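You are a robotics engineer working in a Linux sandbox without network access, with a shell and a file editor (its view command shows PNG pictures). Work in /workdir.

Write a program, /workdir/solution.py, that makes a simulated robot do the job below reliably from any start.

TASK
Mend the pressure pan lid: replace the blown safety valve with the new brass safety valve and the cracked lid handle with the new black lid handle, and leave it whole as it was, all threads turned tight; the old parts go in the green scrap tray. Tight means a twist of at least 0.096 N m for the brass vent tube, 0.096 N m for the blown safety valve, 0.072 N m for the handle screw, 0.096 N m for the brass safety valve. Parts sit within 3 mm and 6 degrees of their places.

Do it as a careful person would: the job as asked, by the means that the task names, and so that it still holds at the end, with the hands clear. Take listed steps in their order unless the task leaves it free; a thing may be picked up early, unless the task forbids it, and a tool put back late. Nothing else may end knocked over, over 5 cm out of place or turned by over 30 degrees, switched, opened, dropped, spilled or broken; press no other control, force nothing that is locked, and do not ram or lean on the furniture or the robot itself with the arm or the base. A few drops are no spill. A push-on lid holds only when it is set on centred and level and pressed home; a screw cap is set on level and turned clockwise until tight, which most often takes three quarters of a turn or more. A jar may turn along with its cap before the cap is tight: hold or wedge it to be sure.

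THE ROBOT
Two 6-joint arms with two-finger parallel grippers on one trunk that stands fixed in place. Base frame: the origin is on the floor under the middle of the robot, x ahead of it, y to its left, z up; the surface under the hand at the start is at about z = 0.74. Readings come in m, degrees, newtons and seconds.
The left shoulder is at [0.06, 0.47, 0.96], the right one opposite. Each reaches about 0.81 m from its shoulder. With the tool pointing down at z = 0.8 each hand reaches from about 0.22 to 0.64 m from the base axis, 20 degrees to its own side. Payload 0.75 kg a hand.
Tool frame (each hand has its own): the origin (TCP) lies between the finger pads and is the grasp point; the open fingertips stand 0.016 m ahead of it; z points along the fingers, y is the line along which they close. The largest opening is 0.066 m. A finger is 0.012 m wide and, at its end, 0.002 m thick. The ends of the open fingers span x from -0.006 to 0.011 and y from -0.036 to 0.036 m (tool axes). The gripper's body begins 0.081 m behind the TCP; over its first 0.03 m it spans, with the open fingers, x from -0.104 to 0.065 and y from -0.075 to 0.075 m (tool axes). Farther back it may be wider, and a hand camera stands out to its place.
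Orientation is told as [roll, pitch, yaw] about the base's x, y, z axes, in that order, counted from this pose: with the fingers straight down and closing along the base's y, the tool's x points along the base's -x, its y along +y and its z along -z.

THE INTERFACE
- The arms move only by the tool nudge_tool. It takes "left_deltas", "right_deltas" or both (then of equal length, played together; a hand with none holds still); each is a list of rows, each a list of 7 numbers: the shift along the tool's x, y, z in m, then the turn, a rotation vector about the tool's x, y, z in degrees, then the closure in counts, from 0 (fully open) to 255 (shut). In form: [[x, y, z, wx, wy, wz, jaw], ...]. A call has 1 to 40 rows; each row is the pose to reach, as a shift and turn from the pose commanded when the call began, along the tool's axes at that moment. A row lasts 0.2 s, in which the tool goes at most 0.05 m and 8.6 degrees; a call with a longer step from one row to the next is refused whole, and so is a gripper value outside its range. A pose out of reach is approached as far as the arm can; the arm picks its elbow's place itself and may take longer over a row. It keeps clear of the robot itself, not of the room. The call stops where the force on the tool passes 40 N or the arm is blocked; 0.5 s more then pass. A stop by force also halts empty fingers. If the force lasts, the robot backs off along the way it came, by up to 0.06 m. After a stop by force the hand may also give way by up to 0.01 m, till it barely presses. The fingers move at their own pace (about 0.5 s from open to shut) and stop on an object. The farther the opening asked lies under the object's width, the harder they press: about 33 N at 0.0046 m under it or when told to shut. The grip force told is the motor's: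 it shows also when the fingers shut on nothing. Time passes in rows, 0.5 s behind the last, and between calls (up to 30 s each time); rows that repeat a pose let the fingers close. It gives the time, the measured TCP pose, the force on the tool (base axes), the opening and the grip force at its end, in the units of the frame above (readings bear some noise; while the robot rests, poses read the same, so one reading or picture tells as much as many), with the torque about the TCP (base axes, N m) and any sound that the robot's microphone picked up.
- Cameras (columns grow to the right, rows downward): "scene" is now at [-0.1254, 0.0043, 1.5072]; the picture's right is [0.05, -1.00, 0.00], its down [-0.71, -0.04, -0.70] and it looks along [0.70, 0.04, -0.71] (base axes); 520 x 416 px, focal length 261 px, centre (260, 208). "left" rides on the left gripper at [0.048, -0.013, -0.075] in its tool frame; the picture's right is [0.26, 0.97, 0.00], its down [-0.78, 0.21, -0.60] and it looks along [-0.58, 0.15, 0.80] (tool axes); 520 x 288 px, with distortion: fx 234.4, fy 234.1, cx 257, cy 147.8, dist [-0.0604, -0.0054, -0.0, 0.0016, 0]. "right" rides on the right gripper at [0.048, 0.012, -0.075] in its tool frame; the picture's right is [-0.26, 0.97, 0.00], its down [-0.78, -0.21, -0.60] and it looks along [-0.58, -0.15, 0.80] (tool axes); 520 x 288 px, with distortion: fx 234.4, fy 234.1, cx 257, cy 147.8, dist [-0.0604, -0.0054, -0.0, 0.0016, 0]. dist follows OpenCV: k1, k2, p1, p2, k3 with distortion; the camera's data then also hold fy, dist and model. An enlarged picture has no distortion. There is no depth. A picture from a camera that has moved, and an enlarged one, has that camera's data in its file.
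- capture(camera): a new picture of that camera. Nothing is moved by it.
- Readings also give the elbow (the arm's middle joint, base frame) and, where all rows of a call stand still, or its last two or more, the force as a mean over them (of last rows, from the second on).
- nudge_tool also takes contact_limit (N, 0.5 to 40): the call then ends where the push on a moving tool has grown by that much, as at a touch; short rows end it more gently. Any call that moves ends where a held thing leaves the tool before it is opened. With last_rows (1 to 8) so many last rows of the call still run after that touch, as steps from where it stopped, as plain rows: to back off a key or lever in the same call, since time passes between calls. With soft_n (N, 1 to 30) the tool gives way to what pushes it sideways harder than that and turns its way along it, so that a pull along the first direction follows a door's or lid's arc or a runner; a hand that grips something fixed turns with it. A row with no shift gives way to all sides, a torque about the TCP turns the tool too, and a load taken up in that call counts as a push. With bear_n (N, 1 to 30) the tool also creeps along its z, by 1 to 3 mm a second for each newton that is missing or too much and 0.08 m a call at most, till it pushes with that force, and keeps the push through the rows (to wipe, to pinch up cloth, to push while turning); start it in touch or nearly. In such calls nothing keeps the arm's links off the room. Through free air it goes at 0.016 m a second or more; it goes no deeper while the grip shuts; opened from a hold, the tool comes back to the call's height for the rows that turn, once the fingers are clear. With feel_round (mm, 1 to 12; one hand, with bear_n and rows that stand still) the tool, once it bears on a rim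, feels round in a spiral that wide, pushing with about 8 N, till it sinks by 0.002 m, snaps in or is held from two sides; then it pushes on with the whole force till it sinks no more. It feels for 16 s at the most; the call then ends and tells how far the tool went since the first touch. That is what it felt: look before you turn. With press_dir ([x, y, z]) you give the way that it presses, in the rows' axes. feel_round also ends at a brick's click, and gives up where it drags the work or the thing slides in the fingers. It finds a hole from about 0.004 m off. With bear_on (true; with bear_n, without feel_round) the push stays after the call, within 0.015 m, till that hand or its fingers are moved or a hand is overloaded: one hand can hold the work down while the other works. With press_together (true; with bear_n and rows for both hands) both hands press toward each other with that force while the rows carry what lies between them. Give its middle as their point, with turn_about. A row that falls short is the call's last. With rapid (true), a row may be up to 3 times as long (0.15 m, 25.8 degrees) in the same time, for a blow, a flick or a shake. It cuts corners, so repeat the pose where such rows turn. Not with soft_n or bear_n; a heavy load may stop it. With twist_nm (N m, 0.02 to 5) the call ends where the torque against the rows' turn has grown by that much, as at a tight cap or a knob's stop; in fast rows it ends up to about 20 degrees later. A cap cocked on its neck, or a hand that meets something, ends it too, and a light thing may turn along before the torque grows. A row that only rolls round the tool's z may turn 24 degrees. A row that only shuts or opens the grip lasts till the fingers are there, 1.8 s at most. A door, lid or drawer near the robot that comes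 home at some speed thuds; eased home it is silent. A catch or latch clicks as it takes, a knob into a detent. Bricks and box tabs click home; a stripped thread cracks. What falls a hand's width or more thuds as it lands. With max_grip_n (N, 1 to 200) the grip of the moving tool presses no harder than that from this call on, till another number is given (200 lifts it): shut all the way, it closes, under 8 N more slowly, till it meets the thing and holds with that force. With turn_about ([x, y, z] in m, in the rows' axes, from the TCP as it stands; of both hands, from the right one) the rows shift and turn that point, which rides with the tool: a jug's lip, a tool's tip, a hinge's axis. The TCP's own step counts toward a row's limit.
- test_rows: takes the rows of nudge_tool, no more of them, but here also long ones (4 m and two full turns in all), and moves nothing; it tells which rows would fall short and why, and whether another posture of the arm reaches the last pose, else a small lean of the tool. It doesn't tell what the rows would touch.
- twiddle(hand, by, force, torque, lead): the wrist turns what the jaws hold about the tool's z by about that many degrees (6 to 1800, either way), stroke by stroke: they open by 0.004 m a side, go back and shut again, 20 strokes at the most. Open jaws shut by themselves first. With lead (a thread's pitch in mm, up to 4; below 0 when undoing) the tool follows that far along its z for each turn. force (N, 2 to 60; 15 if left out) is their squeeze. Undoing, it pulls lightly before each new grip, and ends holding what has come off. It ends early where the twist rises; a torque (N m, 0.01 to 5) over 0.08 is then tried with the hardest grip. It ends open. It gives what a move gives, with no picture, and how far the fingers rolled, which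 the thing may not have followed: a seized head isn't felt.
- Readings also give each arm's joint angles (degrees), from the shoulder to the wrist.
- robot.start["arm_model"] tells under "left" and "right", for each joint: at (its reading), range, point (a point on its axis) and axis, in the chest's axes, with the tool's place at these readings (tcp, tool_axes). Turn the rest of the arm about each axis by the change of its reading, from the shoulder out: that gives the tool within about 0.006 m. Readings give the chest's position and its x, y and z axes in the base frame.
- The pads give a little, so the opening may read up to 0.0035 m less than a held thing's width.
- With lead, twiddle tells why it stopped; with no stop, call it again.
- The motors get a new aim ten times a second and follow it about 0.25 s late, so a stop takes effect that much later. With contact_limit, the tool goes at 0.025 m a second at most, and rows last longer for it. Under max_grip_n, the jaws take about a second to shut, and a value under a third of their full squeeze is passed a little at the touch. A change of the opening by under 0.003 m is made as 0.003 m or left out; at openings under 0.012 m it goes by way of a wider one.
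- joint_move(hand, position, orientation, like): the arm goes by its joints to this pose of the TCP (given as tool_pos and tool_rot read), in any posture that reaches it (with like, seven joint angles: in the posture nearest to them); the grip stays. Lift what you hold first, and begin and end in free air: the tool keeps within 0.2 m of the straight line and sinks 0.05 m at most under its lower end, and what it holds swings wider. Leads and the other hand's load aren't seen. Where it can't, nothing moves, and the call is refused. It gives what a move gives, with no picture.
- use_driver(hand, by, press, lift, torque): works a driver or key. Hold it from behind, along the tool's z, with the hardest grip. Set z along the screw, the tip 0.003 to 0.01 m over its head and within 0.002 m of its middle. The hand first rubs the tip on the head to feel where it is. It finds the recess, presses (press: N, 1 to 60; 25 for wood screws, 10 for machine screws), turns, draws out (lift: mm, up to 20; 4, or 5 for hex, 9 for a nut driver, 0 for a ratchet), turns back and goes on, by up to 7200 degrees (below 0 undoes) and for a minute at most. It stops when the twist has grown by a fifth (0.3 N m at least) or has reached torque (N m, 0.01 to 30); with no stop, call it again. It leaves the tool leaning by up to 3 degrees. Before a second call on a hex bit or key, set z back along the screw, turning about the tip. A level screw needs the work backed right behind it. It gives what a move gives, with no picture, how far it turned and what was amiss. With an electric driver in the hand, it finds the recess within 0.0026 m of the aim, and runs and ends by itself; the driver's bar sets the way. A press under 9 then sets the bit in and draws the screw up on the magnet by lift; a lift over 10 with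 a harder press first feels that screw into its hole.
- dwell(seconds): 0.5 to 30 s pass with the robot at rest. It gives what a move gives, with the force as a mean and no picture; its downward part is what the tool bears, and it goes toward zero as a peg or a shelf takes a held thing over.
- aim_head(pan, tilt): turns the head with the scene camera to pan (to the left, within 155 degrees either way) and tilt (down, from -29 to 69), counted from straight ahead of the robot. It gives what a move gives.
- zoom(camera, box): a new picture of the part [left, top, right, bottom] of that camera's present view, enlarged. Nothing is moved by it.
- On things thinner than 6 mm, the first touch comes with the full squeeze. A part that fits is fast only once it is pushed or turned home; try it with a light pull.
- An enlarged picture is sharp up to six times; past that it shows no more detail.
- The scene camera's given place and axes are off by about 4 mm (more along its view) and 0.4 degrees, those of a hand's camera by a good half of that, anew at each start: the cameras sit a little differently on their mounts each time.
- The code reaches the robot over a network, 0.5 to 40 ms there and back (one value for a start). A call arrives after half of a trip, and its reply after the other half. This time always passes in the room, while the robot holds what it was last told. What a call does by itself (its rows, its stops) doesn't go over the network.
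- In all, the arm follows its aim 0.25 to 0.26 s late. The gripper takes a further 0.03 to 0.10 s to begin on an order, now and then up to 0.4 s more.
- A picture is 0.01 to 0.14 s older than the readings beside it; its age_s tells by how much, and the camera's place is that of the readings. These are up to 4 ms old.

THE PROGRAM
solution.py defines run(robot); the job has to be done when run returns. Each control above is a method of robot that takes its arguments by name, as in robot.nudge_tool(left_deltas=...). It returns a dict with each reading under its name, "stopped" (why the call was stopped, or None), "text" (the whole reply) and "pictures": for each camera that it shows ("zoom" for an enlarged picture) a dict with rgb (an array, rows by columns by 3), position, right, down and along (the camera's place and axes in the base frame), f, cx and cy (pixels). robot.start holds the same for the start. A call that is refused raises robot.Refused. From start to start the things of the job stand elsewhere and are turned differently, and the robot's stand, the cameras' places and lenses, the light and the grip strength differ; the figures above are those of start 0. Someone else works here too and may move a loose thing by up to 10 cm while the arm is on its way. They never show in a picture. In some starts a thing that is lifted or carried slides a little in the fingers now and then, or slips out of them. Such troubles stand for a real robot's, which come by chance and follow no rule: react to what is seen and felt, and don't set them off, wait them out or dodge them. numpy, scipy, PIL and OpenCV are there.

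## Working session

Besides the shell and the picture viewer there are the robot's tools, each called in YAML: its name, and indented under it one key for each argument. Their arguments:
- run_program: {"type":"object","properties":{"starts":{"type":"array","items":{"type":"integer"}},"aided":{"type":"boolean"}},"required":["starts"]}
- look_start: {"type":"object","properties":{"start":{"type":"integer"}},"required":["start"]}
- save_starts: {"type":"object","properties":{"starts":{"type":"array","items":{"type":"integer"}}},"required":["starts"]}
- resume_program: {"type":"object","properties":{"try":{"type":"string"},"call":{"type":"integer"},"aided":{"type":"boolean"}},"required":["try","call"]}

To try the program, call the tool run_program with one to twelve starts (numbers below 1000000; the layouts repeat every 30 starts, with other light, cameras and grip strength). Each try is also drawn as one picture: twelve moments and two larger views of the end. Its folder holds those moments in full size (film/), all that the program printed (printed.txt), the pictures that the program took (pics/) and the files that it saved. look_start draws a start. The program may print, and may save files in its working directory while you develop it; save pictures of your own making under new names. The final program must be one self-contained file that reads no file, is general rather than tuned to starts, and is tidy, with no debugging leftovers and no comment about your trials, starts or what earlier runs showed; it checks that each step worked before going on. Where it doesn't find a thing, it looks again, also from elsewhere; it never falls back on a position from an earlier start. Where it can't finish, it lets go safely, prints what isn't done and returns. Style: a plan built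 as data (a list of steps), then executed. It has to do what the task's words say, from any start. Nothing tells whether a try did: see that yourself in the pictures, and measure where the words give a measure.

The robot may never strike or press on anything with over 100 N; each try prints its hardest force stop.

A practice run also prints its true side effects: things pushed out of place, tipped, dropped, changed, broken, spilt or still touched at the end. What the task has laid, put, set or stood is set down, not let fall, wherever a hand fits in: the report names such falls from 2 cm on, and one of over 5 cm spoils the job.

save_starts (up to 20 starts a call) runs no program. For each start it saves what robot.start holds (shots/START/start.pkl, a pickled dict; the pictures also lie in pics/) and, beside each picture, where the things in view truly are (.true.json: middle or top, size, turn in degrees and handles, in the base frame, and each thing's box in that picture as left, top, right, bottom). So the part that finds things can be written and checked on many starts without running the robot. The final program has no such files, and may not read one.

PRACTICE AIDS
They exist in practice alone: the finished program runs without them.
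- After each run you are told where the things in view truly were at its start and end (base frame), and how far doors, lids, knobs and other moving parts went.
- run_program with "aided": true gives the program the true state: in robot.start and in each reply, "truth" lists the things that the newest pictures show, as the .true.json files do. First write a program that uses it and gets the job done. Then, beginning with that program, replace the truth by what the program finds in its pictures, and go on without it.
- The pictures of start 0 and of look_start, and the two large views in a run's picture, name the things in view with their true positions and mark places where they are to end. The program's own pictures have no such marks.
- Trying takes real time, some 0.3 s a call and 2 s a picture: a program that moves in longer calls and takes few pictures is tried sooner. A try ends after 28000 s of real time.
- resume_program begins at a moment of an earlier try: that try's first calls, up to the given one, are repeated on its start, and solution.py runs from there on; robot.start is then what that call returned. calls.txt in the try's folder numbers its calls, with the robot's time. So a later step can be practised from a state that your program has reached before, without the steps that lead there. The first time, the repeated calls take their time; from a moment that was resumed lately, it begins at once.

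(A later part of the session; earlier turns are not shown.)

```bash
cd /workdir && wc src/*.py exp/*.py && cat src/80_job.py
```

```text
   208    955   7597 src/10_geom.py
   286   2137  16367 src/20_vision.py
    73    715   4573 src/30_models.py
   407   2439  20364 src/40_arm.py
   141   1010   7071 src/50_things.py
   221   1591  12836 src/60_bench.py
   233   1735  14585 src/65_find.py
   437   2630  22474 src/70_handling.py
   295   1775  14634 src/80_job.py
    63    317   2671 src/90_plan.py
     2      2  15177 exp/blob.py
   155    647  10671 exp/dev.py
    27    103   1599 exp/e1.py
     1      3     54 exp/opt.py
    16     53    764 exp/stand.py
    32    161   2504 exp/truth.py
    22     74   1787 exp/watch.py
    20     55    900 exp/zone.py
  2639  16402 156628 total


# ---------------------------------------------------------------- the steps of the job

TWIST = 0.2


def slots(view, head):
    """For each degree of a quarter turn, how clearly a picture shows the cross in a screw's head turned so far."""
    points = np.array([carry(head @ spin(angle), SLOT) for angle in range(360)])
    tone = tone_of(view.read(view.smooth, view.project(points).reshape(360, -1, 2))).reshape(*points.shape).mean(-1)
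    return np.sqrt(np.abs((tone[:, 1] - tone[:, 0]).mean(2))).reshape(4, 90, 2).mean((0, 2))


def turn_between(before, after):
    """How far a screw has turned clockwise between two such looks, within a quarter turn."""
    return wrap(np.argmax([before ** 6 @ np.roll(after, angle) ** 6 for angle in range(90)]), 90)


class Job(Hands):
    """Each step first sees what is left of it to do, so that it can be tried again."""

    home = None

    def survey(self):
        for arm in self.arms:
            if not arm.calibrated:
                arm.calibrate()
        for base in self.bases:
            if base.seat is None:
                self.locate(base)
        self.map_table()
        self.visit(self.left, self.tray)
        if self.things["new valve"] not in self.known():
            self.search(self.things["new valve"])

    def empty_hands(self):
        for arm in self.arms:
            thing = self.held(arm)
            if thing:
                self.set_down(arm, thing)
            if arm.height() < TABLE + 0.1:
                arm.bear()
                self.withdraw(arm, max(arm.opening + 6 * MM, 0.014) if arm.jaw == SHUT else None)

    def recover(self):
        """After a setback: free the hands, and find what has gone astray."""
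        for arm in self.arms:
            arm.shunned += [arm.place] if arm.height() < TABLE + 0.1 else []
        self.empty_hands()
        for base in self.bases:
            if base.lost:
                self.regain(base)
        for thing in self.things.values():
            if thing.lost:
                self.search(thing)
        if self.home is not None and self.beyond(self.lid.place) > 0.035:
            self.pull_in()

    def regain(self, base):
        """Find a tray or the lid anew, and then each loose part on it by itself."""
        loose = [thing for thing in self.whole(base)[0] if thing.wound <= 0]
        self.locate(base)
        for thing in loose:
            thing.seen, thing.lost, thing.hints = False, True, [(base, thing.seat)]

    def beyond(self, place):
        """How far the lid's threads lie too far out for an upright left hand, with the lid at a place."""
        return max(self.left.distance(carry(place, post.seat[:3, 3])) for post in (OUTER, VENT)) - 0.52

    def pull_in(self):
        """Slide the lid to where the left hand can stand upright over its screws."""
        arm, lid = self.left, self.lid
        self.visit(arm, lid)
        self.home = lid.place if self.home is None else self.home

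        def cost(place):
            far = self.right.distance(carry(place, (0.175, 0, 0))) - 0.58
            return (gap(place, lid.place)[0] / 0.1 + (gap(place, lid.place)[1] / 30) ** 2
                    + (max(self.beyond(place), 0) / 0.01) ** 2 + (max(far, 0) / 0.04) ** 2)

        if self.beyond(lid.place) > 0.018:
            options = [shift(x * MM, y * MM) @ lid.place @ spin(turned)
                       for x, y, turned in product(range(-160, 21, 10), range(-60, 161, 10), range(-24, 25, 8))]
            self.drag_lid(next(place for place in sorted(options, key=cost) if self.can_slide(place)))
            if self.beyond(lid.place) > 0.035:
                raise Trouble("the lid is still too far away")

    def put_back(self):
        """Slide the lid to where it stood."""
        distance, angle = gap(self.lid.place, self.home)
        if (distance > 0.015 or angle > 8) and self.can_slide(self.home):
            self.drag_lid(self.home)

    def store(self, part, side, tray):
        """Set a part down in a tray, the same way up as it is."""
        arm, tray, kind = getattr(self, side), self.things[tray], part.kind
        if part.holder is not tray:
            self.undo(part)
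            rests = [rest for rest in kind.rests if abs(rest[2, 2] - part.place[2, 2]) < 0.55]
            seats = [seat for rest in rests for seat in self.free_seats(part, tray, rest, [arm])]
            self.bring(part, arm, Spot(tray, [seat @ spin(angle) for seat in seats for angle in kind.spins]))

    def shelve(self, part):
        """Stand a screw in the rack."""
        if part.holder is not self.tray or part.seat[2, 2] < 0.95:
            self.undo(part)
            self.bring(part, self.left, self.rack(part))

    def mount(self, part):
        """Put the handle on the lid's studs, or the guard on the handle. What lies over it has to come off first."""
        handle, guard = self.things["new handle"], self.things["guard"]
        screws = [thing for thing in self.known() if thing.kind is SCREWS and thing.holder is self.lid]
        if part is guard:
            self.mount(handle)
        for attempt in range(4):
            if self.misfit(part) < (1.3 + 0.3 * attempt if part is guard else 3.0) * MM:
                return
            if part is guard and self.misfit(part) < 9 * MM:
                self.straighten(self.left, part)
            else:
                for screw in screws:
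                    self.shelve(screw)
                if part is handle and guard.holder is self.lid:
                    self.store(guard, "left", "repair tray")
                self.bring(part, self.left, Spot(self.lid, [np.eye(4)], 0.0 if part is guard else STUDS))
            self.examine(self.left, self.lid, part.focus)
        raise Trouble(f"the {part.name} does not sit in its place")

    def stands(self, part, within=3 * MM):
        """Whether a screw or valve is in its hole."""
        if not part.post or part.holder is not self.lid:
            return False
        length = part.kind.thread.length
        return (np.linalg.norm((part.seat - part.post.seat)[:2, 3]) < within and part.seat[2, 2] > 0.97
                and part.rise < length + min(0.6 * (-part.kind.foot[2] - length), 3.5 * MM))

    def insert(self, part):
        """Stand a screw or valve straight in its hole, on the start of its thread."""
        thread, plates = part.kind.thread, [self.things[name] for name in ("new handle", "guard") if part.kind is SCREWS]
        seats = [shift(0, 0, thread.length) @ part.post.seat @ spin(heading) for heading in range(0, 360, 30)]
        for _ in range(4):
            if self.stands(part, 3 * MM if part.wound > 0 else min(0.9 + 0.25 * part.tries, 3) * MM):
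                return
            if plates:
                self.mount(plates[-1])
            self.bring(part, self.left, Spot(self.lid, seats, -part.kind.foot[2] - thread.length, plates))
            part.tries += 1
        raise Trouble(f"the {part.name} does not stand in its hole")

    # ------------------------------------------------------------ turning

    def engage(self, part, sign):
        """Have the open fingers round a screw or valve. Gives the roll at which to grip it for a stroke.
        A screw's head is so flat that the fingertips have to rest on the guard while it is near its seat."""
        arm, post, thread = self.left, part.post, part.kind.thread
        slacks = [((0.6 * MM, 0.6 * MM, 1.5 * MM), (2, 2, 13 if thread.period else 0.1))]
        wide = thread.opening + 7 * MM

        def hover():
            return np.clip(0.6 * (part.rise - (1.6 if sign > 0 else 0.7) * MM), 0, 2 * MM)

        def tool():
            return self.lid.place @ pose((part.seat - post.seat)[:3, 3] * (1, 1, 0) + hover() * UP) @ post.tool

        if gap(arm.place, tool())[0] > 8 * MM:
            self.approach(arm, part, tool, wide, slacks)
        for attempt in range(7):
            resting = not thread.period and hover() < 0.3 * MM
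            if resting:
                arm.sink(carry(tool(), TIP)[2] - 1.2 * MM)
                arm.bear(post.rest)
            view = self.examine(arm, part, slacks=slacks)[-1]
            miss = arm.miss(tool(), TIP)
            aside, high = np.linalg.norm(miss[:2]), abs(miss[2]) > thread.leeway * (1.5 if resting else 1.1) + 0.1 * MM * attempt
            if aside < thread.leeway * (1 + 0.15 * attempt) and not high and abs(miss[5]) < 3:
                break
            if aside > 3 * MM or high and resting:
                arm.grip(wide)
                arm.plumb(carry(tool(), TIP)[2] + 4 * MM)
                arm.settle(shift(0, 0, 3 * MM) @ tool())
                self.descend(arm, tool())
            elif high:
                arm.plumb(carry(tool(), TIP)[2])
            arm.line_up(tool(), within=0.45 * thread.leeway)
        else:
            raise Trouble(f"the fingers do not get round the {part.name}")
        arm.set_jaw(thread.opening)
        if thread.period:
            start = -0.4 * sign * post.half
            return start + wrap(yaw_of(arm.place) - yaw_of(part.place) - start, thread.period)
        part.slots = slots(view, pose(carry(part.place, (0, 0, 4 * MM)), self.lid.place[:3, :3]))
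        return -sign * post.half

    def wind(self, part, degrees):
        """Note that a part has been turned clockwise by so much."""
        thread = part.kind.thread
        rise = np.clip(part.rise - degrees / 360 * thread.pitch, 0, thread.length)
        part.seat = shift(0, 0, rise) @ part.post.seat @ spin(yaw_of(part.seat) - degrees)
        part.wound += degrees
        self.lid.stray = NUDGED

    def grips_it(self, part):
        return -2.6 * MM < self.left.opening - part.kind.thread.width < 3 * MM

    def let_go(self, part):
        """Open the fingers and roll back to the middle of the stroke."""
        self.left.grip(part.kind.thread.opening)
        self.left.roll(wrap(yaw_of(self.left.place) - yaw_of(self.lid.place @ part.post.tool)))

    def spin_to(self, part, sign, goal):
        """Turn a part that runs easily till `wound` has come to a goal. The part's height keeps that count honest.
        Tells whether it got there."""
        arm, half, thread, idle = self.left, part.post.half, part.kind.thread, 0.0
        for _ in range(int(abs(goal - part.wound) / (10 * half)) + 4):
            if sign * (goal - part.wound) <= 0 or sign > 0 and idle > 600 and part.rise > thread.length - MM:
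                break
            start = self.engage(part, sign)
            seen = 360 * (thread.length + 0.3 * MM - part.rise + sign * 0.6 * MM) / thread.pitch
            if sign > 0 or seen > 0:
                idle += max(part.wound - seen, 0.0)
                part.wound = sign * min(sign * part.wound, sign * seen)
            rolled = 0.0
            for _ in range(2):
                count = int(np.clip(np.ceil(sign * (goal - part.wound) / (2 * half)), 1, 4 if thread.period else 5))
                starts = [start] + [-sign * half] * (count - 1)
                sound = not arm.strokes([angle - rolled for angle in starts], sign * half - rolled) and self.grips_it(part)
                if sound or sign > 0:
                    self.wind(part, sum(sign * half - angle for angle in starts))
                if not sound or sign * (goal - part.wound) <= 0:
                    break
                start, rolled = -sign * half, sign * half
            self.let_go(part)
        return sign * (goal - part.wound) <= 0

    def wrench(self, part, sign, needed):
        """Slow strokes with the lid pressed down: clockwise till so many have met the part's seat, the other way
        till so many have turned it. At its seat a valve stops the wrist or takes the lid along, and a screw
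        stays behind in the fingers."""
        arm, post, thread = self.left, part.post, part.kind.thread
        start, count = self.engage(part, sign), 0
        for _ in range(int(700 / post.half)):
            heading, before, touching = yaw_of(self.lid.place), part.slots, arm.touching
            arm.roll(start)
            arm.grip(0.0)
            sound, stopped, rolled = self.grips_it(part), None, 0.0
            if sound:
                arm.bear(thread.press)
                rolled = yaw_of(arm.place)
                stopped = arm.roll(sign * post.half - start, pace=5.0, **(dict(twist_nm=TWIST) if sign > 0 else {}))
                sound, rolled = self.grips_it(part), wrap(rolled - yaw_of(arm.place))
                self.wind(part, rolled)
                arm.bear(post.rest if touching else 0)
            self.let_go(part)
            self.lid.stray = (2 * MM, 0.5 * post.half)
            start = self.engage(part, sign)
            if thread.period:
                turned = rolled - wrap(heading - yaw_of(self.lid.place))
                stuck = stopped or abs(rolled - turned) > 8
            else:
                turned = sign * (wrap(sign * turn_between(before, part.slots) - 20, 90) + 20)
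                stuck = abs(turned) < (6 if sign > 0 else 20)
            part.wound += turned - rolled
            if sound:
                count = count + 1 if bool(stuck) == (sign > 0) else max(count - 2, 0)
            if count == needed:
                return
        raise Trouble(f"the {part.name} does not {'get tight' if sign > 0 else 'come loose'}")

    def undo(self, part):
        """Unscrew a part till it stands loose in its hole."""
        if self.stands(part) and part.wound > -0.1 * part.full - 220:
            if part.wound > part.full - 270:
                self.wrench(part, -1, 1 if part.kind.thread.period else 2)
            if not self.spin_to(part, -1, -0.1 * part.full - 220):
                raise Trouble(f"the {part.name} does not come out")
            self.withdraw(self.left, part.kind.thread.opening)

    def run_down(self, part):
        """Screw a part in till shortly before its seat. One that doesn't catch its thread has to come out again."""
        self.insert(part)
        if not self.spin_to(part, 1, part.full - 130):
            if part.rise > part.kind.thread.length - MM:
                self.shelve(part)
            raise Trouble(f"the {part.name} does not go in")

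    def tighten(self, part):
        """Turn a part on till it is tight on its seat. One that sticks before its seat has to come out again."""
        self.run_down(part)
        self.wrench(part, 1, 2 if part.kind.thread.period else 5)
        if part.rise > 2 * MM:
            self.shelve(part)
            raise Trouble(f"the {part.name} stuck before its seat")
        part.seat, part.wound = part.post.seat @ spin(yaw_of(part.seat)), part.full
        self.withdraw(self.left, part.kind.thread.opening)
```

```bash
cd /workdir && cat src/70_handling.py
```

```text
# ---------------------------------------------------------------- picking up and putting down

Choice = namedtuple("Choice", "cost grip opening seat")
Leg = namedtuple("Leg", "cost arm spot choice")
NO_WAY, HOPELESS, REGRIP = Choice(np.inf, None, None, None), 30.0, 6.0
SPIRAL = [(0, 0, 0)] * 4 + [(0.8 * MM * np.cos(a), 0.8 * MM * np.sin(a), 0) for a in np.arange(5) * 4 * np.pi / 5]


def leaning(up):
    """What it costs to lean the hand so far that the base's z lies along `up` in the tool's axes."""
    lean, sideways = np.degrees(np.arccos(np.clip(-up[..., 2], -1, 1))), np.degrees(np.arcsin(np.clip(up[..., 1], -1, 1)))
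    return np.where(lean < 56, (lean / 22) ** 2 + (sideways / 9) ** 2, np.inf)


def crowding(arm, tool, width, solids, own):
    """What it costs to come down there, close or open the fingers on a thing and go up, and the opening to use."""
    best, shut = (np.inf, None), carry(tool, hand_points(width + 2.5 * MM))

    def room(points):
        if clearance(solids + own, points, MM, SWAY) < 0.2 * MM:
            return 0.0
        return min(clearance(solids, points + height * MM * UP, 6 * MM, SWAY) for height in (4, 11, 20, 35))

    least = room(shut)
    strain = np.inf if least < MM else max(arm.strain(tool), arm.strain(shift(0, 0, 0.05) @ tool) - 3)
    for side, extra in ((7 * MM, 0.0), (3 * MM, 1.0)):
        opening = max(width + 2 * side, 0.014)
        if strain + extra < best[0]:
            spare = min(room(carry(tool, hand_points(opening))), least)
            if spare > MM:
                best = min(best, (strain + extra + ((6 * MM - spare) / (2.5 * MM)) ** 2, opening), key=lambda b: b[0])
    return best


class Fitting:
    """A held thing on the way to its seat, from which heights are counted. `error` is how far the camera
    misjudges the thing's place in the fingers."""

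    def __init__(self, arm, thing, spot, seat):
        self.arm, self.thing, self.spot, self.seat = arm, thing, spot, seat
        self.error = np.zeros(3)

    @property
    def foot(self):
        return carry(self.thing.seat, self.thing.kind.foot) - self.error

    @property
    def height(self):
        return self.arm.height(self.foot) - self.point(0.0)[2]

    def point(self, height):
        return carry(self.spot.place(self.seat), self.thing.kind.foot) + height * UP

    def tool(self, height):
        return shift(0, 0, height) @ self.spot.place(self.seat) @ inv(self.thing.seat) @ pose(self.error)

    def holes(self):
        """How far aside the hole of each plate lies."""
        offs = [carry(plate.place, self.seat[:3, 3]) - self.spot.place(self.seat)[:3, 3] for plate in self.spot.plates]
        return np.array(offs or [np.zeros(3)]) * (1, 1, 0)

    def aim(self, height, aside=(0, 0, 0), within=0.35 * MM):
        self.arm.line_up(pose(aside) @ self.tool(height), self.foot, sinking=True, within=within)

    def sink(self, height, spare=0.0):
        return self.arm.sink(self.point(height)[2], self.foot, spare)

    def plumb(self, height):
        self.arm.plumb(self.point(height)[2], self.foot)

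    def lift(self, height):
        for _ in range(3):
            if self.height < height - MM:
                self.plumb(height)

    def learn(self):
        """The thing stands on the hole's rim: what it seems higher or lower is an error along the line of sight."""
        ray, off = unit(self.foot - self.arm.mount[:3, 3]), self.height - self.spot.depth
        if (-1.0 if self.spot.plates else -2.5) * MM < off < 2.5 * MM:
            self.error = self.error + 0.5 * off * ray / (self.arm.place[2, :3] @ ray)


class Hands(Finder):
    """Takes things from wherever they lie to wherever they are to go."""

    def choose(self, arm, thing, place, spot, memo=None):
        """The grip that suits best both to take a thing at a place and to put it at a spot."""
        memo, grips = {} if memo is None else memo, thing.kind.grips
        if "solids" not in memo:
            memo["solids"] = self.solids(thing), [part for part in self.whole(thing)[1] if part.blocks]
        solids, model = memo["solids"]

        def crowded(where, grip):
            key = arm, ((where @ grip.tool).round(4) + 0.0).tobytes(), grip.width
            if key not in memo:
                memo[key] = crowding(arm, where @ grip.tool, grip.width, solids, moved(model, where))
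            return memo[key]

        places = np.array([place] + [spot.place(seat) for seat in spot.seats])
        leans = leaning(places[:, 2, :3] @ np.array([grip.tool[:3, :3] for grip in grips]))
        costs = np.array([[grip.cost] for grip in grips]) + leans[:, :1] + spot.fuss * leans[:, 1:]
        best = Choice(HOPELESS, None, None, None)
        for index, k in zip(*np.unravel_index(np.argsort(costs, axis=None), costs.shape)):
            if costs[index, k] > best.cost - 0.3:
                break
            cost, opening = crowded(place, grips[index])
            if costs[index, k] + cost < best.cost - 0.3:
                cost += costs[index, k] + crowded(places[k + 1], grips[index])[0]
                best = min(best, Choice(cost, grips[index], opening, spot.seats[k]), key=cost_of)
        return best if best.grip else NO_WAY

    def choose_seat(self, arm, thing, spot):
        """The seat of a spot that suits best for a thing as it is held."""
        solids, options = self.solids(), []
        for seat in spot.seats:
            tool = spot.place(seat) @ inv(thing.seat)
            if leaning(tool[2, :3]) < HOPELESS:
                cost, opening = crowding(arm, shift(0, 0, 1.5 * MM + spot.depth / 4) @ tool, arm.opening + 1.5 * MM, solids, [])
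                options.append(Choice(cost + spot.fuss * leaning(tool[2, :3]) + gap(arm.place, tool)[1] / 180, None, opening, seat))
        return min((choice for choice in options if choice.cost < HOPELESS), key=cost_of, default=NO_WAY)

    def approach(self, arm, thing, tool, opening, slacks=AT_REST):
        """Bring the open fingers round a thing, looking on the way. `tool` gives their newest goal."""
        top = carry(thing.place, thing.kind.points)
        top = top[np.linalg.norm((top - carry(tool(), TIP))[:, :2], axis=1) < 0.03, 2].max()
        over = top - carry(tool(), TIP)[2] + 6 * MM
        self.travel(arm, shift(0, 0, over + 0.025) @ tool(), opening)
        self.examine(arm, thing, slacks=slacks)
        arm.move(shift(0, 0, over + 2 * MM) @ tool(), pace=0.008)
        for _ in range(3):
            arm.settle(shift(0, 0, over) @ tool())
            self.examine(arm, thing, slacks=slacks)
            if np.linalg.norm(arm.miss(tool(), TIP)[:2]) < 2.5 * MM:
                break
        self.descend(arm, tool())

    def descend(self, arm, goal):
        level = carry(goal, TIP)[2]
        if arm.height() > level + 3 * MM:
            arm.line_up(goal, within=0.7 * MM)
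            arm.plumb(level + 2 * MM)
        arm.line_up(goal, sinking=True)
        arm.sink(level)

    def seize(self, arm, thing, choice):
        self.approach(arm, thing, lambda: thing.place @ choice.grip.tool, choice.opening)
        if not -6 * MM < arm.grip(0.0) - choice.grip.width < 3 * MM or arm.opening < 0.5 * MM:
            thing.misses.append(carry(thing.place, thing.kind.middle))
            self.withdraw(arm, choice.opening)
            raise Lost(thing)

    def withdraw(self, arm, opening):
        arm.grip(opening)
        arm.plumb(arm.height() + 0.018)

    def grasp(self, arm, thing, choice):
        """Close the fingers on a part, which they draw to their middle."""
        self.seize(arm, thing, choice)
        line, thing.hints = arm.place[:3, 1], [(thing.holder, thing.seat)]
        off = carry(arm.place, (0, 0, 0.01)) - carry(thing.place @ choice.grip.tool, (0, 0, 0.01))
        thing.put(arm, pose(line * (line @ off)) @ thing.place)

    def take(self, arm, thing, choice):
        holder = thing.holder
        self.grasp(arm, thing, choice)
        start = arm.place
        if holder is self.lid and thing.post:
            arm.plumb(arm.height() + 9 * MM)
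            if self.lid_follows(arm, start):
                arm.plumb(carry(start, TIP)[2] + MM)
                arm.bear()
                thing.holder, thing.seat = thing.hints[0]
                thing.wound, holder.stray = max(thing.wound, 0.0) + 200, UNSURE
                self.withdraw(arm, choice.opening)
                raise Trouble(f"the {thing.name} is not free yet")
        thing.wound = 0.0
        if holder:
            holder.stray = NUDGED
        arm.plumb(carry(start, TIP)[2] + 0.024)
        self.check_hold(arm, thing)

    def lid_follows(self, arm, start):
        """Whether the lid has come up with a part that was gripped at `start`, and hangs from it."""
        lid, point = self.lid, carry(start, TIP)
        views, (riders, model) = arm.views(point, 0.10), self.whole(lid)
        others, about = self.hiders(arm, point, lid, *riders), carry(inv(lid.place), point)
        rise = carry(arm.place, TIP) - point
        tipped = lid.place @ twist(np.r_[0, 0, 0, 0, -np.degrees(rise[2] / (about[0] + 0.098)), 0], about)
        still, lifted = (find(views, model, place, doubts(1.2 * MM, 1.0), about, others) for place in (lid.place, pose(rise) @ tipped))
        return lifted.score > max(still.score + 0.05, FAIR) and (carry(lifted.place, about) - point)[2] > 0.6 * rise[2]

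    def check_hold(self, arm, thing, views=None):
        """See how a thing sits in the fingers."""
        if arm.opening < 0.5 * MM:
            raise Trouble(f"the {thing.name} has slipped out of the fingers")
        slacks = BY_ITS_HEAD if thing.kind is SCREWS else IN_HAND
        if not self.refit(arm, views or arm.views(thing.focus, thing.kind.spans[-1]), thing, slacks):
            raise Trouble(f"the {thing.name} has shifted in the fingers")

    def lookout(self, arm, thing, above, target):
        """A pose near `above` from which a held thing hides little of its target."""
        marks = target + MM * np.array([(x, y, 0.5) for x in range(-16, 17, 8) for y in range(-16, 17, 8)])
        points, solids, options = self.outline(arm), self.solids(), []
        ahead, aside = np.cross(above[:3, 1], -UP), above[:3, 1] * (1, 1, 0)
        for x, y in product((0, -0.022), (0, -0.035, 0.035)):
            tool = pose(x * ahead + y * aside) @ above
            arm.lens.camera = tool @ arm.mount
            shown = arm.lens.inside(arm.lens.project(marks), 12) & ~hidden(
                arm.lens.eye, marks, [(hand(arm.opening), tool), (thing.kind.model, tool @ thing.seat)], MM)
            if clearance(solids, carry(tool, points), 0.01) > 8 * MM:
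                options.append((shown.mean() - np.hypot(x, y) * 4 - 0.05 * arm.strain(tool), tool))
        return max(options, key=lambda option: option[0], default=(0, above))[1]

    def compare(self, arm, thing, base, target):
        """See a held thing and the place where it is to go in the same pictures."""
        views = arm.views(carry(thing.place, thing.kind.foot), *thing.kind.spans)
        self.sight(arm, views, base, target)
        self.check_hold(arm, thing, views[::-1])

    def put(self, arm, thing, spot, choice):
        """Set a held thing down, or into its hole, and let go."""
        way, base, depth = Fitting(arm, thing, spot, choice.seat), spot.holder, spot.depth
        thing.hints = [(base, choice.seat)] + thing.hints[-1:]
        self.travel(arm, self.lookout(arm, thing, way.tool(depth + 0.035), way.point(depth)))
        if base and not self.sight(arm, arm.views(way.point(depth), 0.16, 0.06), base, way.point(depth)):
            raise Lost(base)
        self.check_hold(arm, thing)
        self.travel(arm, way.tool(depth + 0.022))
        arm.move(way.tool(depth + 7 * MM), pace=0.006)
        if depth:
            self.plug(way)
        else:
            self.hover(way, looks=3 * (base is self.lid))
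            way.aim(0.0, within=MM)
            way.sink(-0.7 * MM)
            if base is self.lid:
                self.trim(arm, thing)
        off = way.point(0.0) - carry(thing.place, thing.kind.foot)
        self.release(arm, thing, base, off if depth else off * UP, choice.opening)

    def hover(self, way, looks=3):
        """Bring a held thing close over its place."""
        arm, height = way.arm, way.spot.depth + 3.5 * MM
        arm.settle(way.tool(height), way.foot)
        for _ in range(looks):
            self.compare(arm, way.thing, way.spot.holder, way.point(way.spot.depth))
            if np.abs(arm.miss(way.tool(height), way.foot) / ([2 * MM] * 3 + [2.5] * 3)).max() < 1:
                return
            arm.settle(way.tool(height), way.foot)

    def plug(self, way):
        """Peck at a hole till a held thing is in it. Give up where something else is in the way or shifts."""
        depth, start = way.spot.depth, way.point(0.0)
        for nudge in SPIRAL:
            self.hover(way)
            holes = way.holes()
            if np.linalg.norm(holes[0] - holes[-1]) > 2.2 * MM or np.linalg.norm(way.point(0.0) - start) > 0.014:
                break
            way.aim(depth, holes.mean(0) + nudge)
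            if way.sink(depth - 3.2 * MM) < 1.6 * MM:
                if depth > 5.2 * MM:
                    way.plumb(MM)
                if way.sink(0.0, spare=MM) < max(2 * MM, depth / 3):
                    return self.find_stud(way)
            else:
                self.compare(way.arm, way.thing, way.spot.holder, way.point(depth))
                way.learn()
            if way.height > depth + 3.5 * MM:
                break
            way.lift(depth + 4 * MM)
        raise Trouble(f"the {way.thing.name} does not go into its place")

    def find_stud(self, way):
        """Under the plates, peck on till a screw's tip has dropped into its stud."""
        for nudge in SPIRAL[2:7] if way.spot.plates else []:
            if way.height < 1.2 * MM:
                return
            way.lift(STUD_THREAD + 2.5 * MM)
            way.aim(STUD_THREAD, nudge)
            way.sink(-0.5 * MM)

    def release(self, arm, thing, base, off, opening):
        """Let go of a thing, which then lies `off` from where it was held, and see that it does."""
        arm.bear(2)
        thing.put(base, pose(off) @ thing.place)
        self.withdraw(arm, opening)
        if base:
            base.stray = NUDGED
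        self.examine(arm, thing)

    def trim(self, arm, thing):
        """Slide a held part that rests on the lid till it is seen to be in its place."""
        for _ in range(4):
            arm.bear()
            self.compare(arm, thing, self.lid, carry(self.lid.place, thing.kind.foot))
            goal, foot = self.lid.place @ inv(thing.seat), carry(thing.seat, thing.kind.foot)
            if np.abs(arm.miss(goal, foot)[[0, 1, 5]] / (0.6 * MM, 0.6 * MM, 1.2)).max() < 1:
                return
            arm.line_up(goal, foot)

    def straighten(self, arm, thing):
        """Push a part that lies askew on the lid into its place."""
        choice = self.choose(arm, thing, thing.place, Spot(self.lid, [np.eye(4)]))
        if choice is NO_WAY:
            raise Trouble(f"the fingers have no room at the {thing.name}")
        self.grasp(arm, thing, choice)
        self.trim(arm, thing)
        self.release(arm, thing, self.lid, np.zeros(3), choice.opening)

    def set_down(self, arm, thing):
        """Free a hand: where the thing lies best, or else on the table just as it is held."""
        arm.bear()
        with suppress(Trouble):
            arm.plumb(arm.height() + 0.012)
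            self.check_hold(arm, thing)
            stops = self.stopovers(thing, [arm], Spot(self.lid, [np.eye(4)]))
            legs = [Leg(choice.cost + REGRIP * (not stop.depth), arm, stop, choice)
                    for stop in stops for choice in [self.choose_seat(arm, thing, stop)] if choice is not NO_WAY]
            for leg in sorted(legs, key=cost_of)[:2]:
                with suppress(Trouble):
                    if thing.holder is arm:
                        self.put(arm, thing, leg.spot, leg.choice)
        if thing.holder is arm and arm.grip(0.0) > 0.5 * MM:
            with suppress(Trouble):
                way = carry(self.free_seats(thing, None, thing.kind.rests[0], [arm], [0], 0.07)[0] - thing.place, thing.kind.middle)
                self.travel(arm, shift(*way[:2], TABLE + 0.025 - carry(arm.place, self.outline(arm))[:, 2].min()) @ arm.place)
            for level in np.arange(arm.height(), TABLE + 2 * MM, -4 * MM):
                if arm.sink(level) > 3.5 * MM:
                    break
            arm.bear()
            arm.grip(arm.opening + 0.012)
        if thing.holder is arm:
            thing.put(None, thing.place)
            thing.lost = True

    def stopovers(self, thing, arms, spot):
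        """Spots to take a new grip at, first those where a thing lies most nearly as it has to end."""
        wanted, kind = spot.place(spot.seats[0])[2, :3], thing.kind
        stops = [self.rack(thing)] if kind.thread and spot.holder is self.lid else []
        for rest in sorted(kind.rests + kind.slants, key=lambda rest: angle_between(rest[2, :3], wanted)):
            headings = (0, 30) if kind.thread and abs(rest[2, 2]) > 0.99 else range(0, 360, 45)
            seats = self.free_seats(thing, None, rest, arms, headings, 0.07, 3 if kind.thread else 6)
            stops += [Spot(None, [seat @ spin(angle) for angle in kind.spins]) for seat in seats]
        return stops

    def rack(self, thing):
        """The first hole of the rack that is free and takes a screw or valve."""
        holes = RACK_HOLES[2:] if thing.kind is VALVES else RACK_HOLES[1::-1]
        others = [other.focus for other in self.known(thing)
                  if other.kind.thread and other.holder not in self.arms]
        x = max((x * MM for x, _ in holes),
                key=lambda x: min([0.012] + [np.linalg.norm(carry(self.tray.place, (x, 0, 0.02)) - p) for p in others]))
        depth = min(-thing.kind.foot[2], (RACK_TOP - 4) * MM)
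        height = RACK_TOP * MM - depth - thing.kind.foot[2]
        return Spot(self.tray, [flat(x, 0, height, heading) for heading in range(0, 360, 30)], depth)

    def next_leg(self, thing, arm, spot):
        """Which hand takes a thing where next, on the easiest way to a spot that `arm` is to put it at."""
        memo = {}

        def first_leg(stop, onward):
            if thing.holder in self.arms:
                choices = {thing.holder: self.choose_seat(thing.holder, thing, stop)}
            else:
                choices = {one: self.choose(one, thing, thing.place, stop, memo) for one in self.arms if one.distance(thing.focus) < 0.72}
            return min([Leg(choice.cost + onward, one, stop, choice) for one, choice in choices.items() if one is arm or stop is not spot],
                       key=cost_of, default=Leg(np.inf, arm, stop, NO_WAY))

        best, goals = first_leg(spot, 0.0), {spot: 0.0}
        stops = self.stopovers(thing, {arm, self.nearest_arm(thing.focus)}, spot) if best.cost > 1.5 * REGRIP else []
        for legs in (1, 2, 3):
            reached = {}
            for stop in stops:
                if best.cost < (2 * legs - 0.5) * REGRIP:
                    return best
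                onward = REGRIP + min([self.choose(arm, thing, stop.place(stop.seats[0]), goal, memo).cost + rest
                                       for goal, rest in goals.items()], default=np.inf)
                if onward < best.cost:
                    best = min(best, first_leg(stop, onward), key=cost_of)
                    reached[stop] = onward
            goals = dict(sorted(reached.items(), key=lambda item: item[1])[:8])
            stops = [stop for stop in stops if stop not in reached]
        if best.cost == np.inf and thing.holder in self.arms:
            best = min((first_leg(stop, 0.0) for stop in self.stopovers(thing, [thing.holder], spot)), key=cost_of)
        if best.cost == np.inf:
            raise Trouble(f"no hand finds a way to take the {thing.name} there")
        return best

    def bring(self, thing, arm, spot):
        """Take a thing to a spot, with stops to turn it or to change hands where that is needed."""
        for _ in range(5):
            leg = None
            if thing.holder not in self.arms:
                viewer = self.nearest_arm(thing.focus, arm)
                if gap(viewer.place, pose(thing.focus))[0] > 0.06 or thing.viewer is not viewer:
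                    self.visit(viewer, thing)
                leg = self.next_leg(thing, arm, spot)
                if leg.arm is not viewer:
                    self.visit(leg.arm, thing)
                self.take(leg.arm, thing, leg.choice)
                leg = leg._replace(choice=self.choose_seat(leg.arm, thing, leg.spot))
            if not leg or leg.choice is NO_WAY:
                leg = self.next_leg(thing, arm, spot)
            self.put(leg.arm, thing, leg.spot, leg.choice)
            if leg.spot is spot:
                return
        raise Trouble(f"the {thing.name} could not be turned the right way up")

    def drag_lid(self, goal):
        """Slide the lid along the table."""
        arm, lid = self.left, self.lid
        choice = self.choose(arm, lid, lid.place, Spot(None, [goal]))
        if choice is NO_WAY:
            raise Trouble("the lid is out of reach")
        self.seize(arm, lid, choice)
        hold = inv(arm.place) @ lid.place
        try:
            arm.move(shift(0, 0, MM) @ goal @ inv(hold), pace=0.006, turn_pace=1.5)
            arm.bear()
        finally:
            there = arm.place @ hold
            lid.seat = pose(carry(there, lid.kind.focus) * (1, 1, 0) + TABLE * UP) @ spin(yaw_of(there)) @ pose(
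                -lid.kind.focus * (1, 1, 0))
            lid.stray = (3 * MM, 3.0)
            self.withdraw(arm, choice.opening)
        self.examine(arm, lid)

    def can_slide(self, goal):
        """Whether the lid has room to slide to a place."""
        shadow = np.vstack([samples(LID[:1], 0.02), samples(HANDLE[4:5], 0.02)]) * (1, 1, 0) + 9 * MM * UP
        grip, solids, rooms = samples(HANDLE[2:4], 0.02) * (1, 1, 0) + 0.03 * UP, self.solids(self.lid), []
        for share in np.linspace(0, 1, 5):
            low, high = (carry(between(self.lid.place, goal, share), points) for points in (shadow, grip))
            rooms.append(min(self.room(low, solids).min(), self.room(high, solids).min(), self.brink(low).min()))
        return min(rooms) > min(0.018, rooms[0] - 2 * MM)
```

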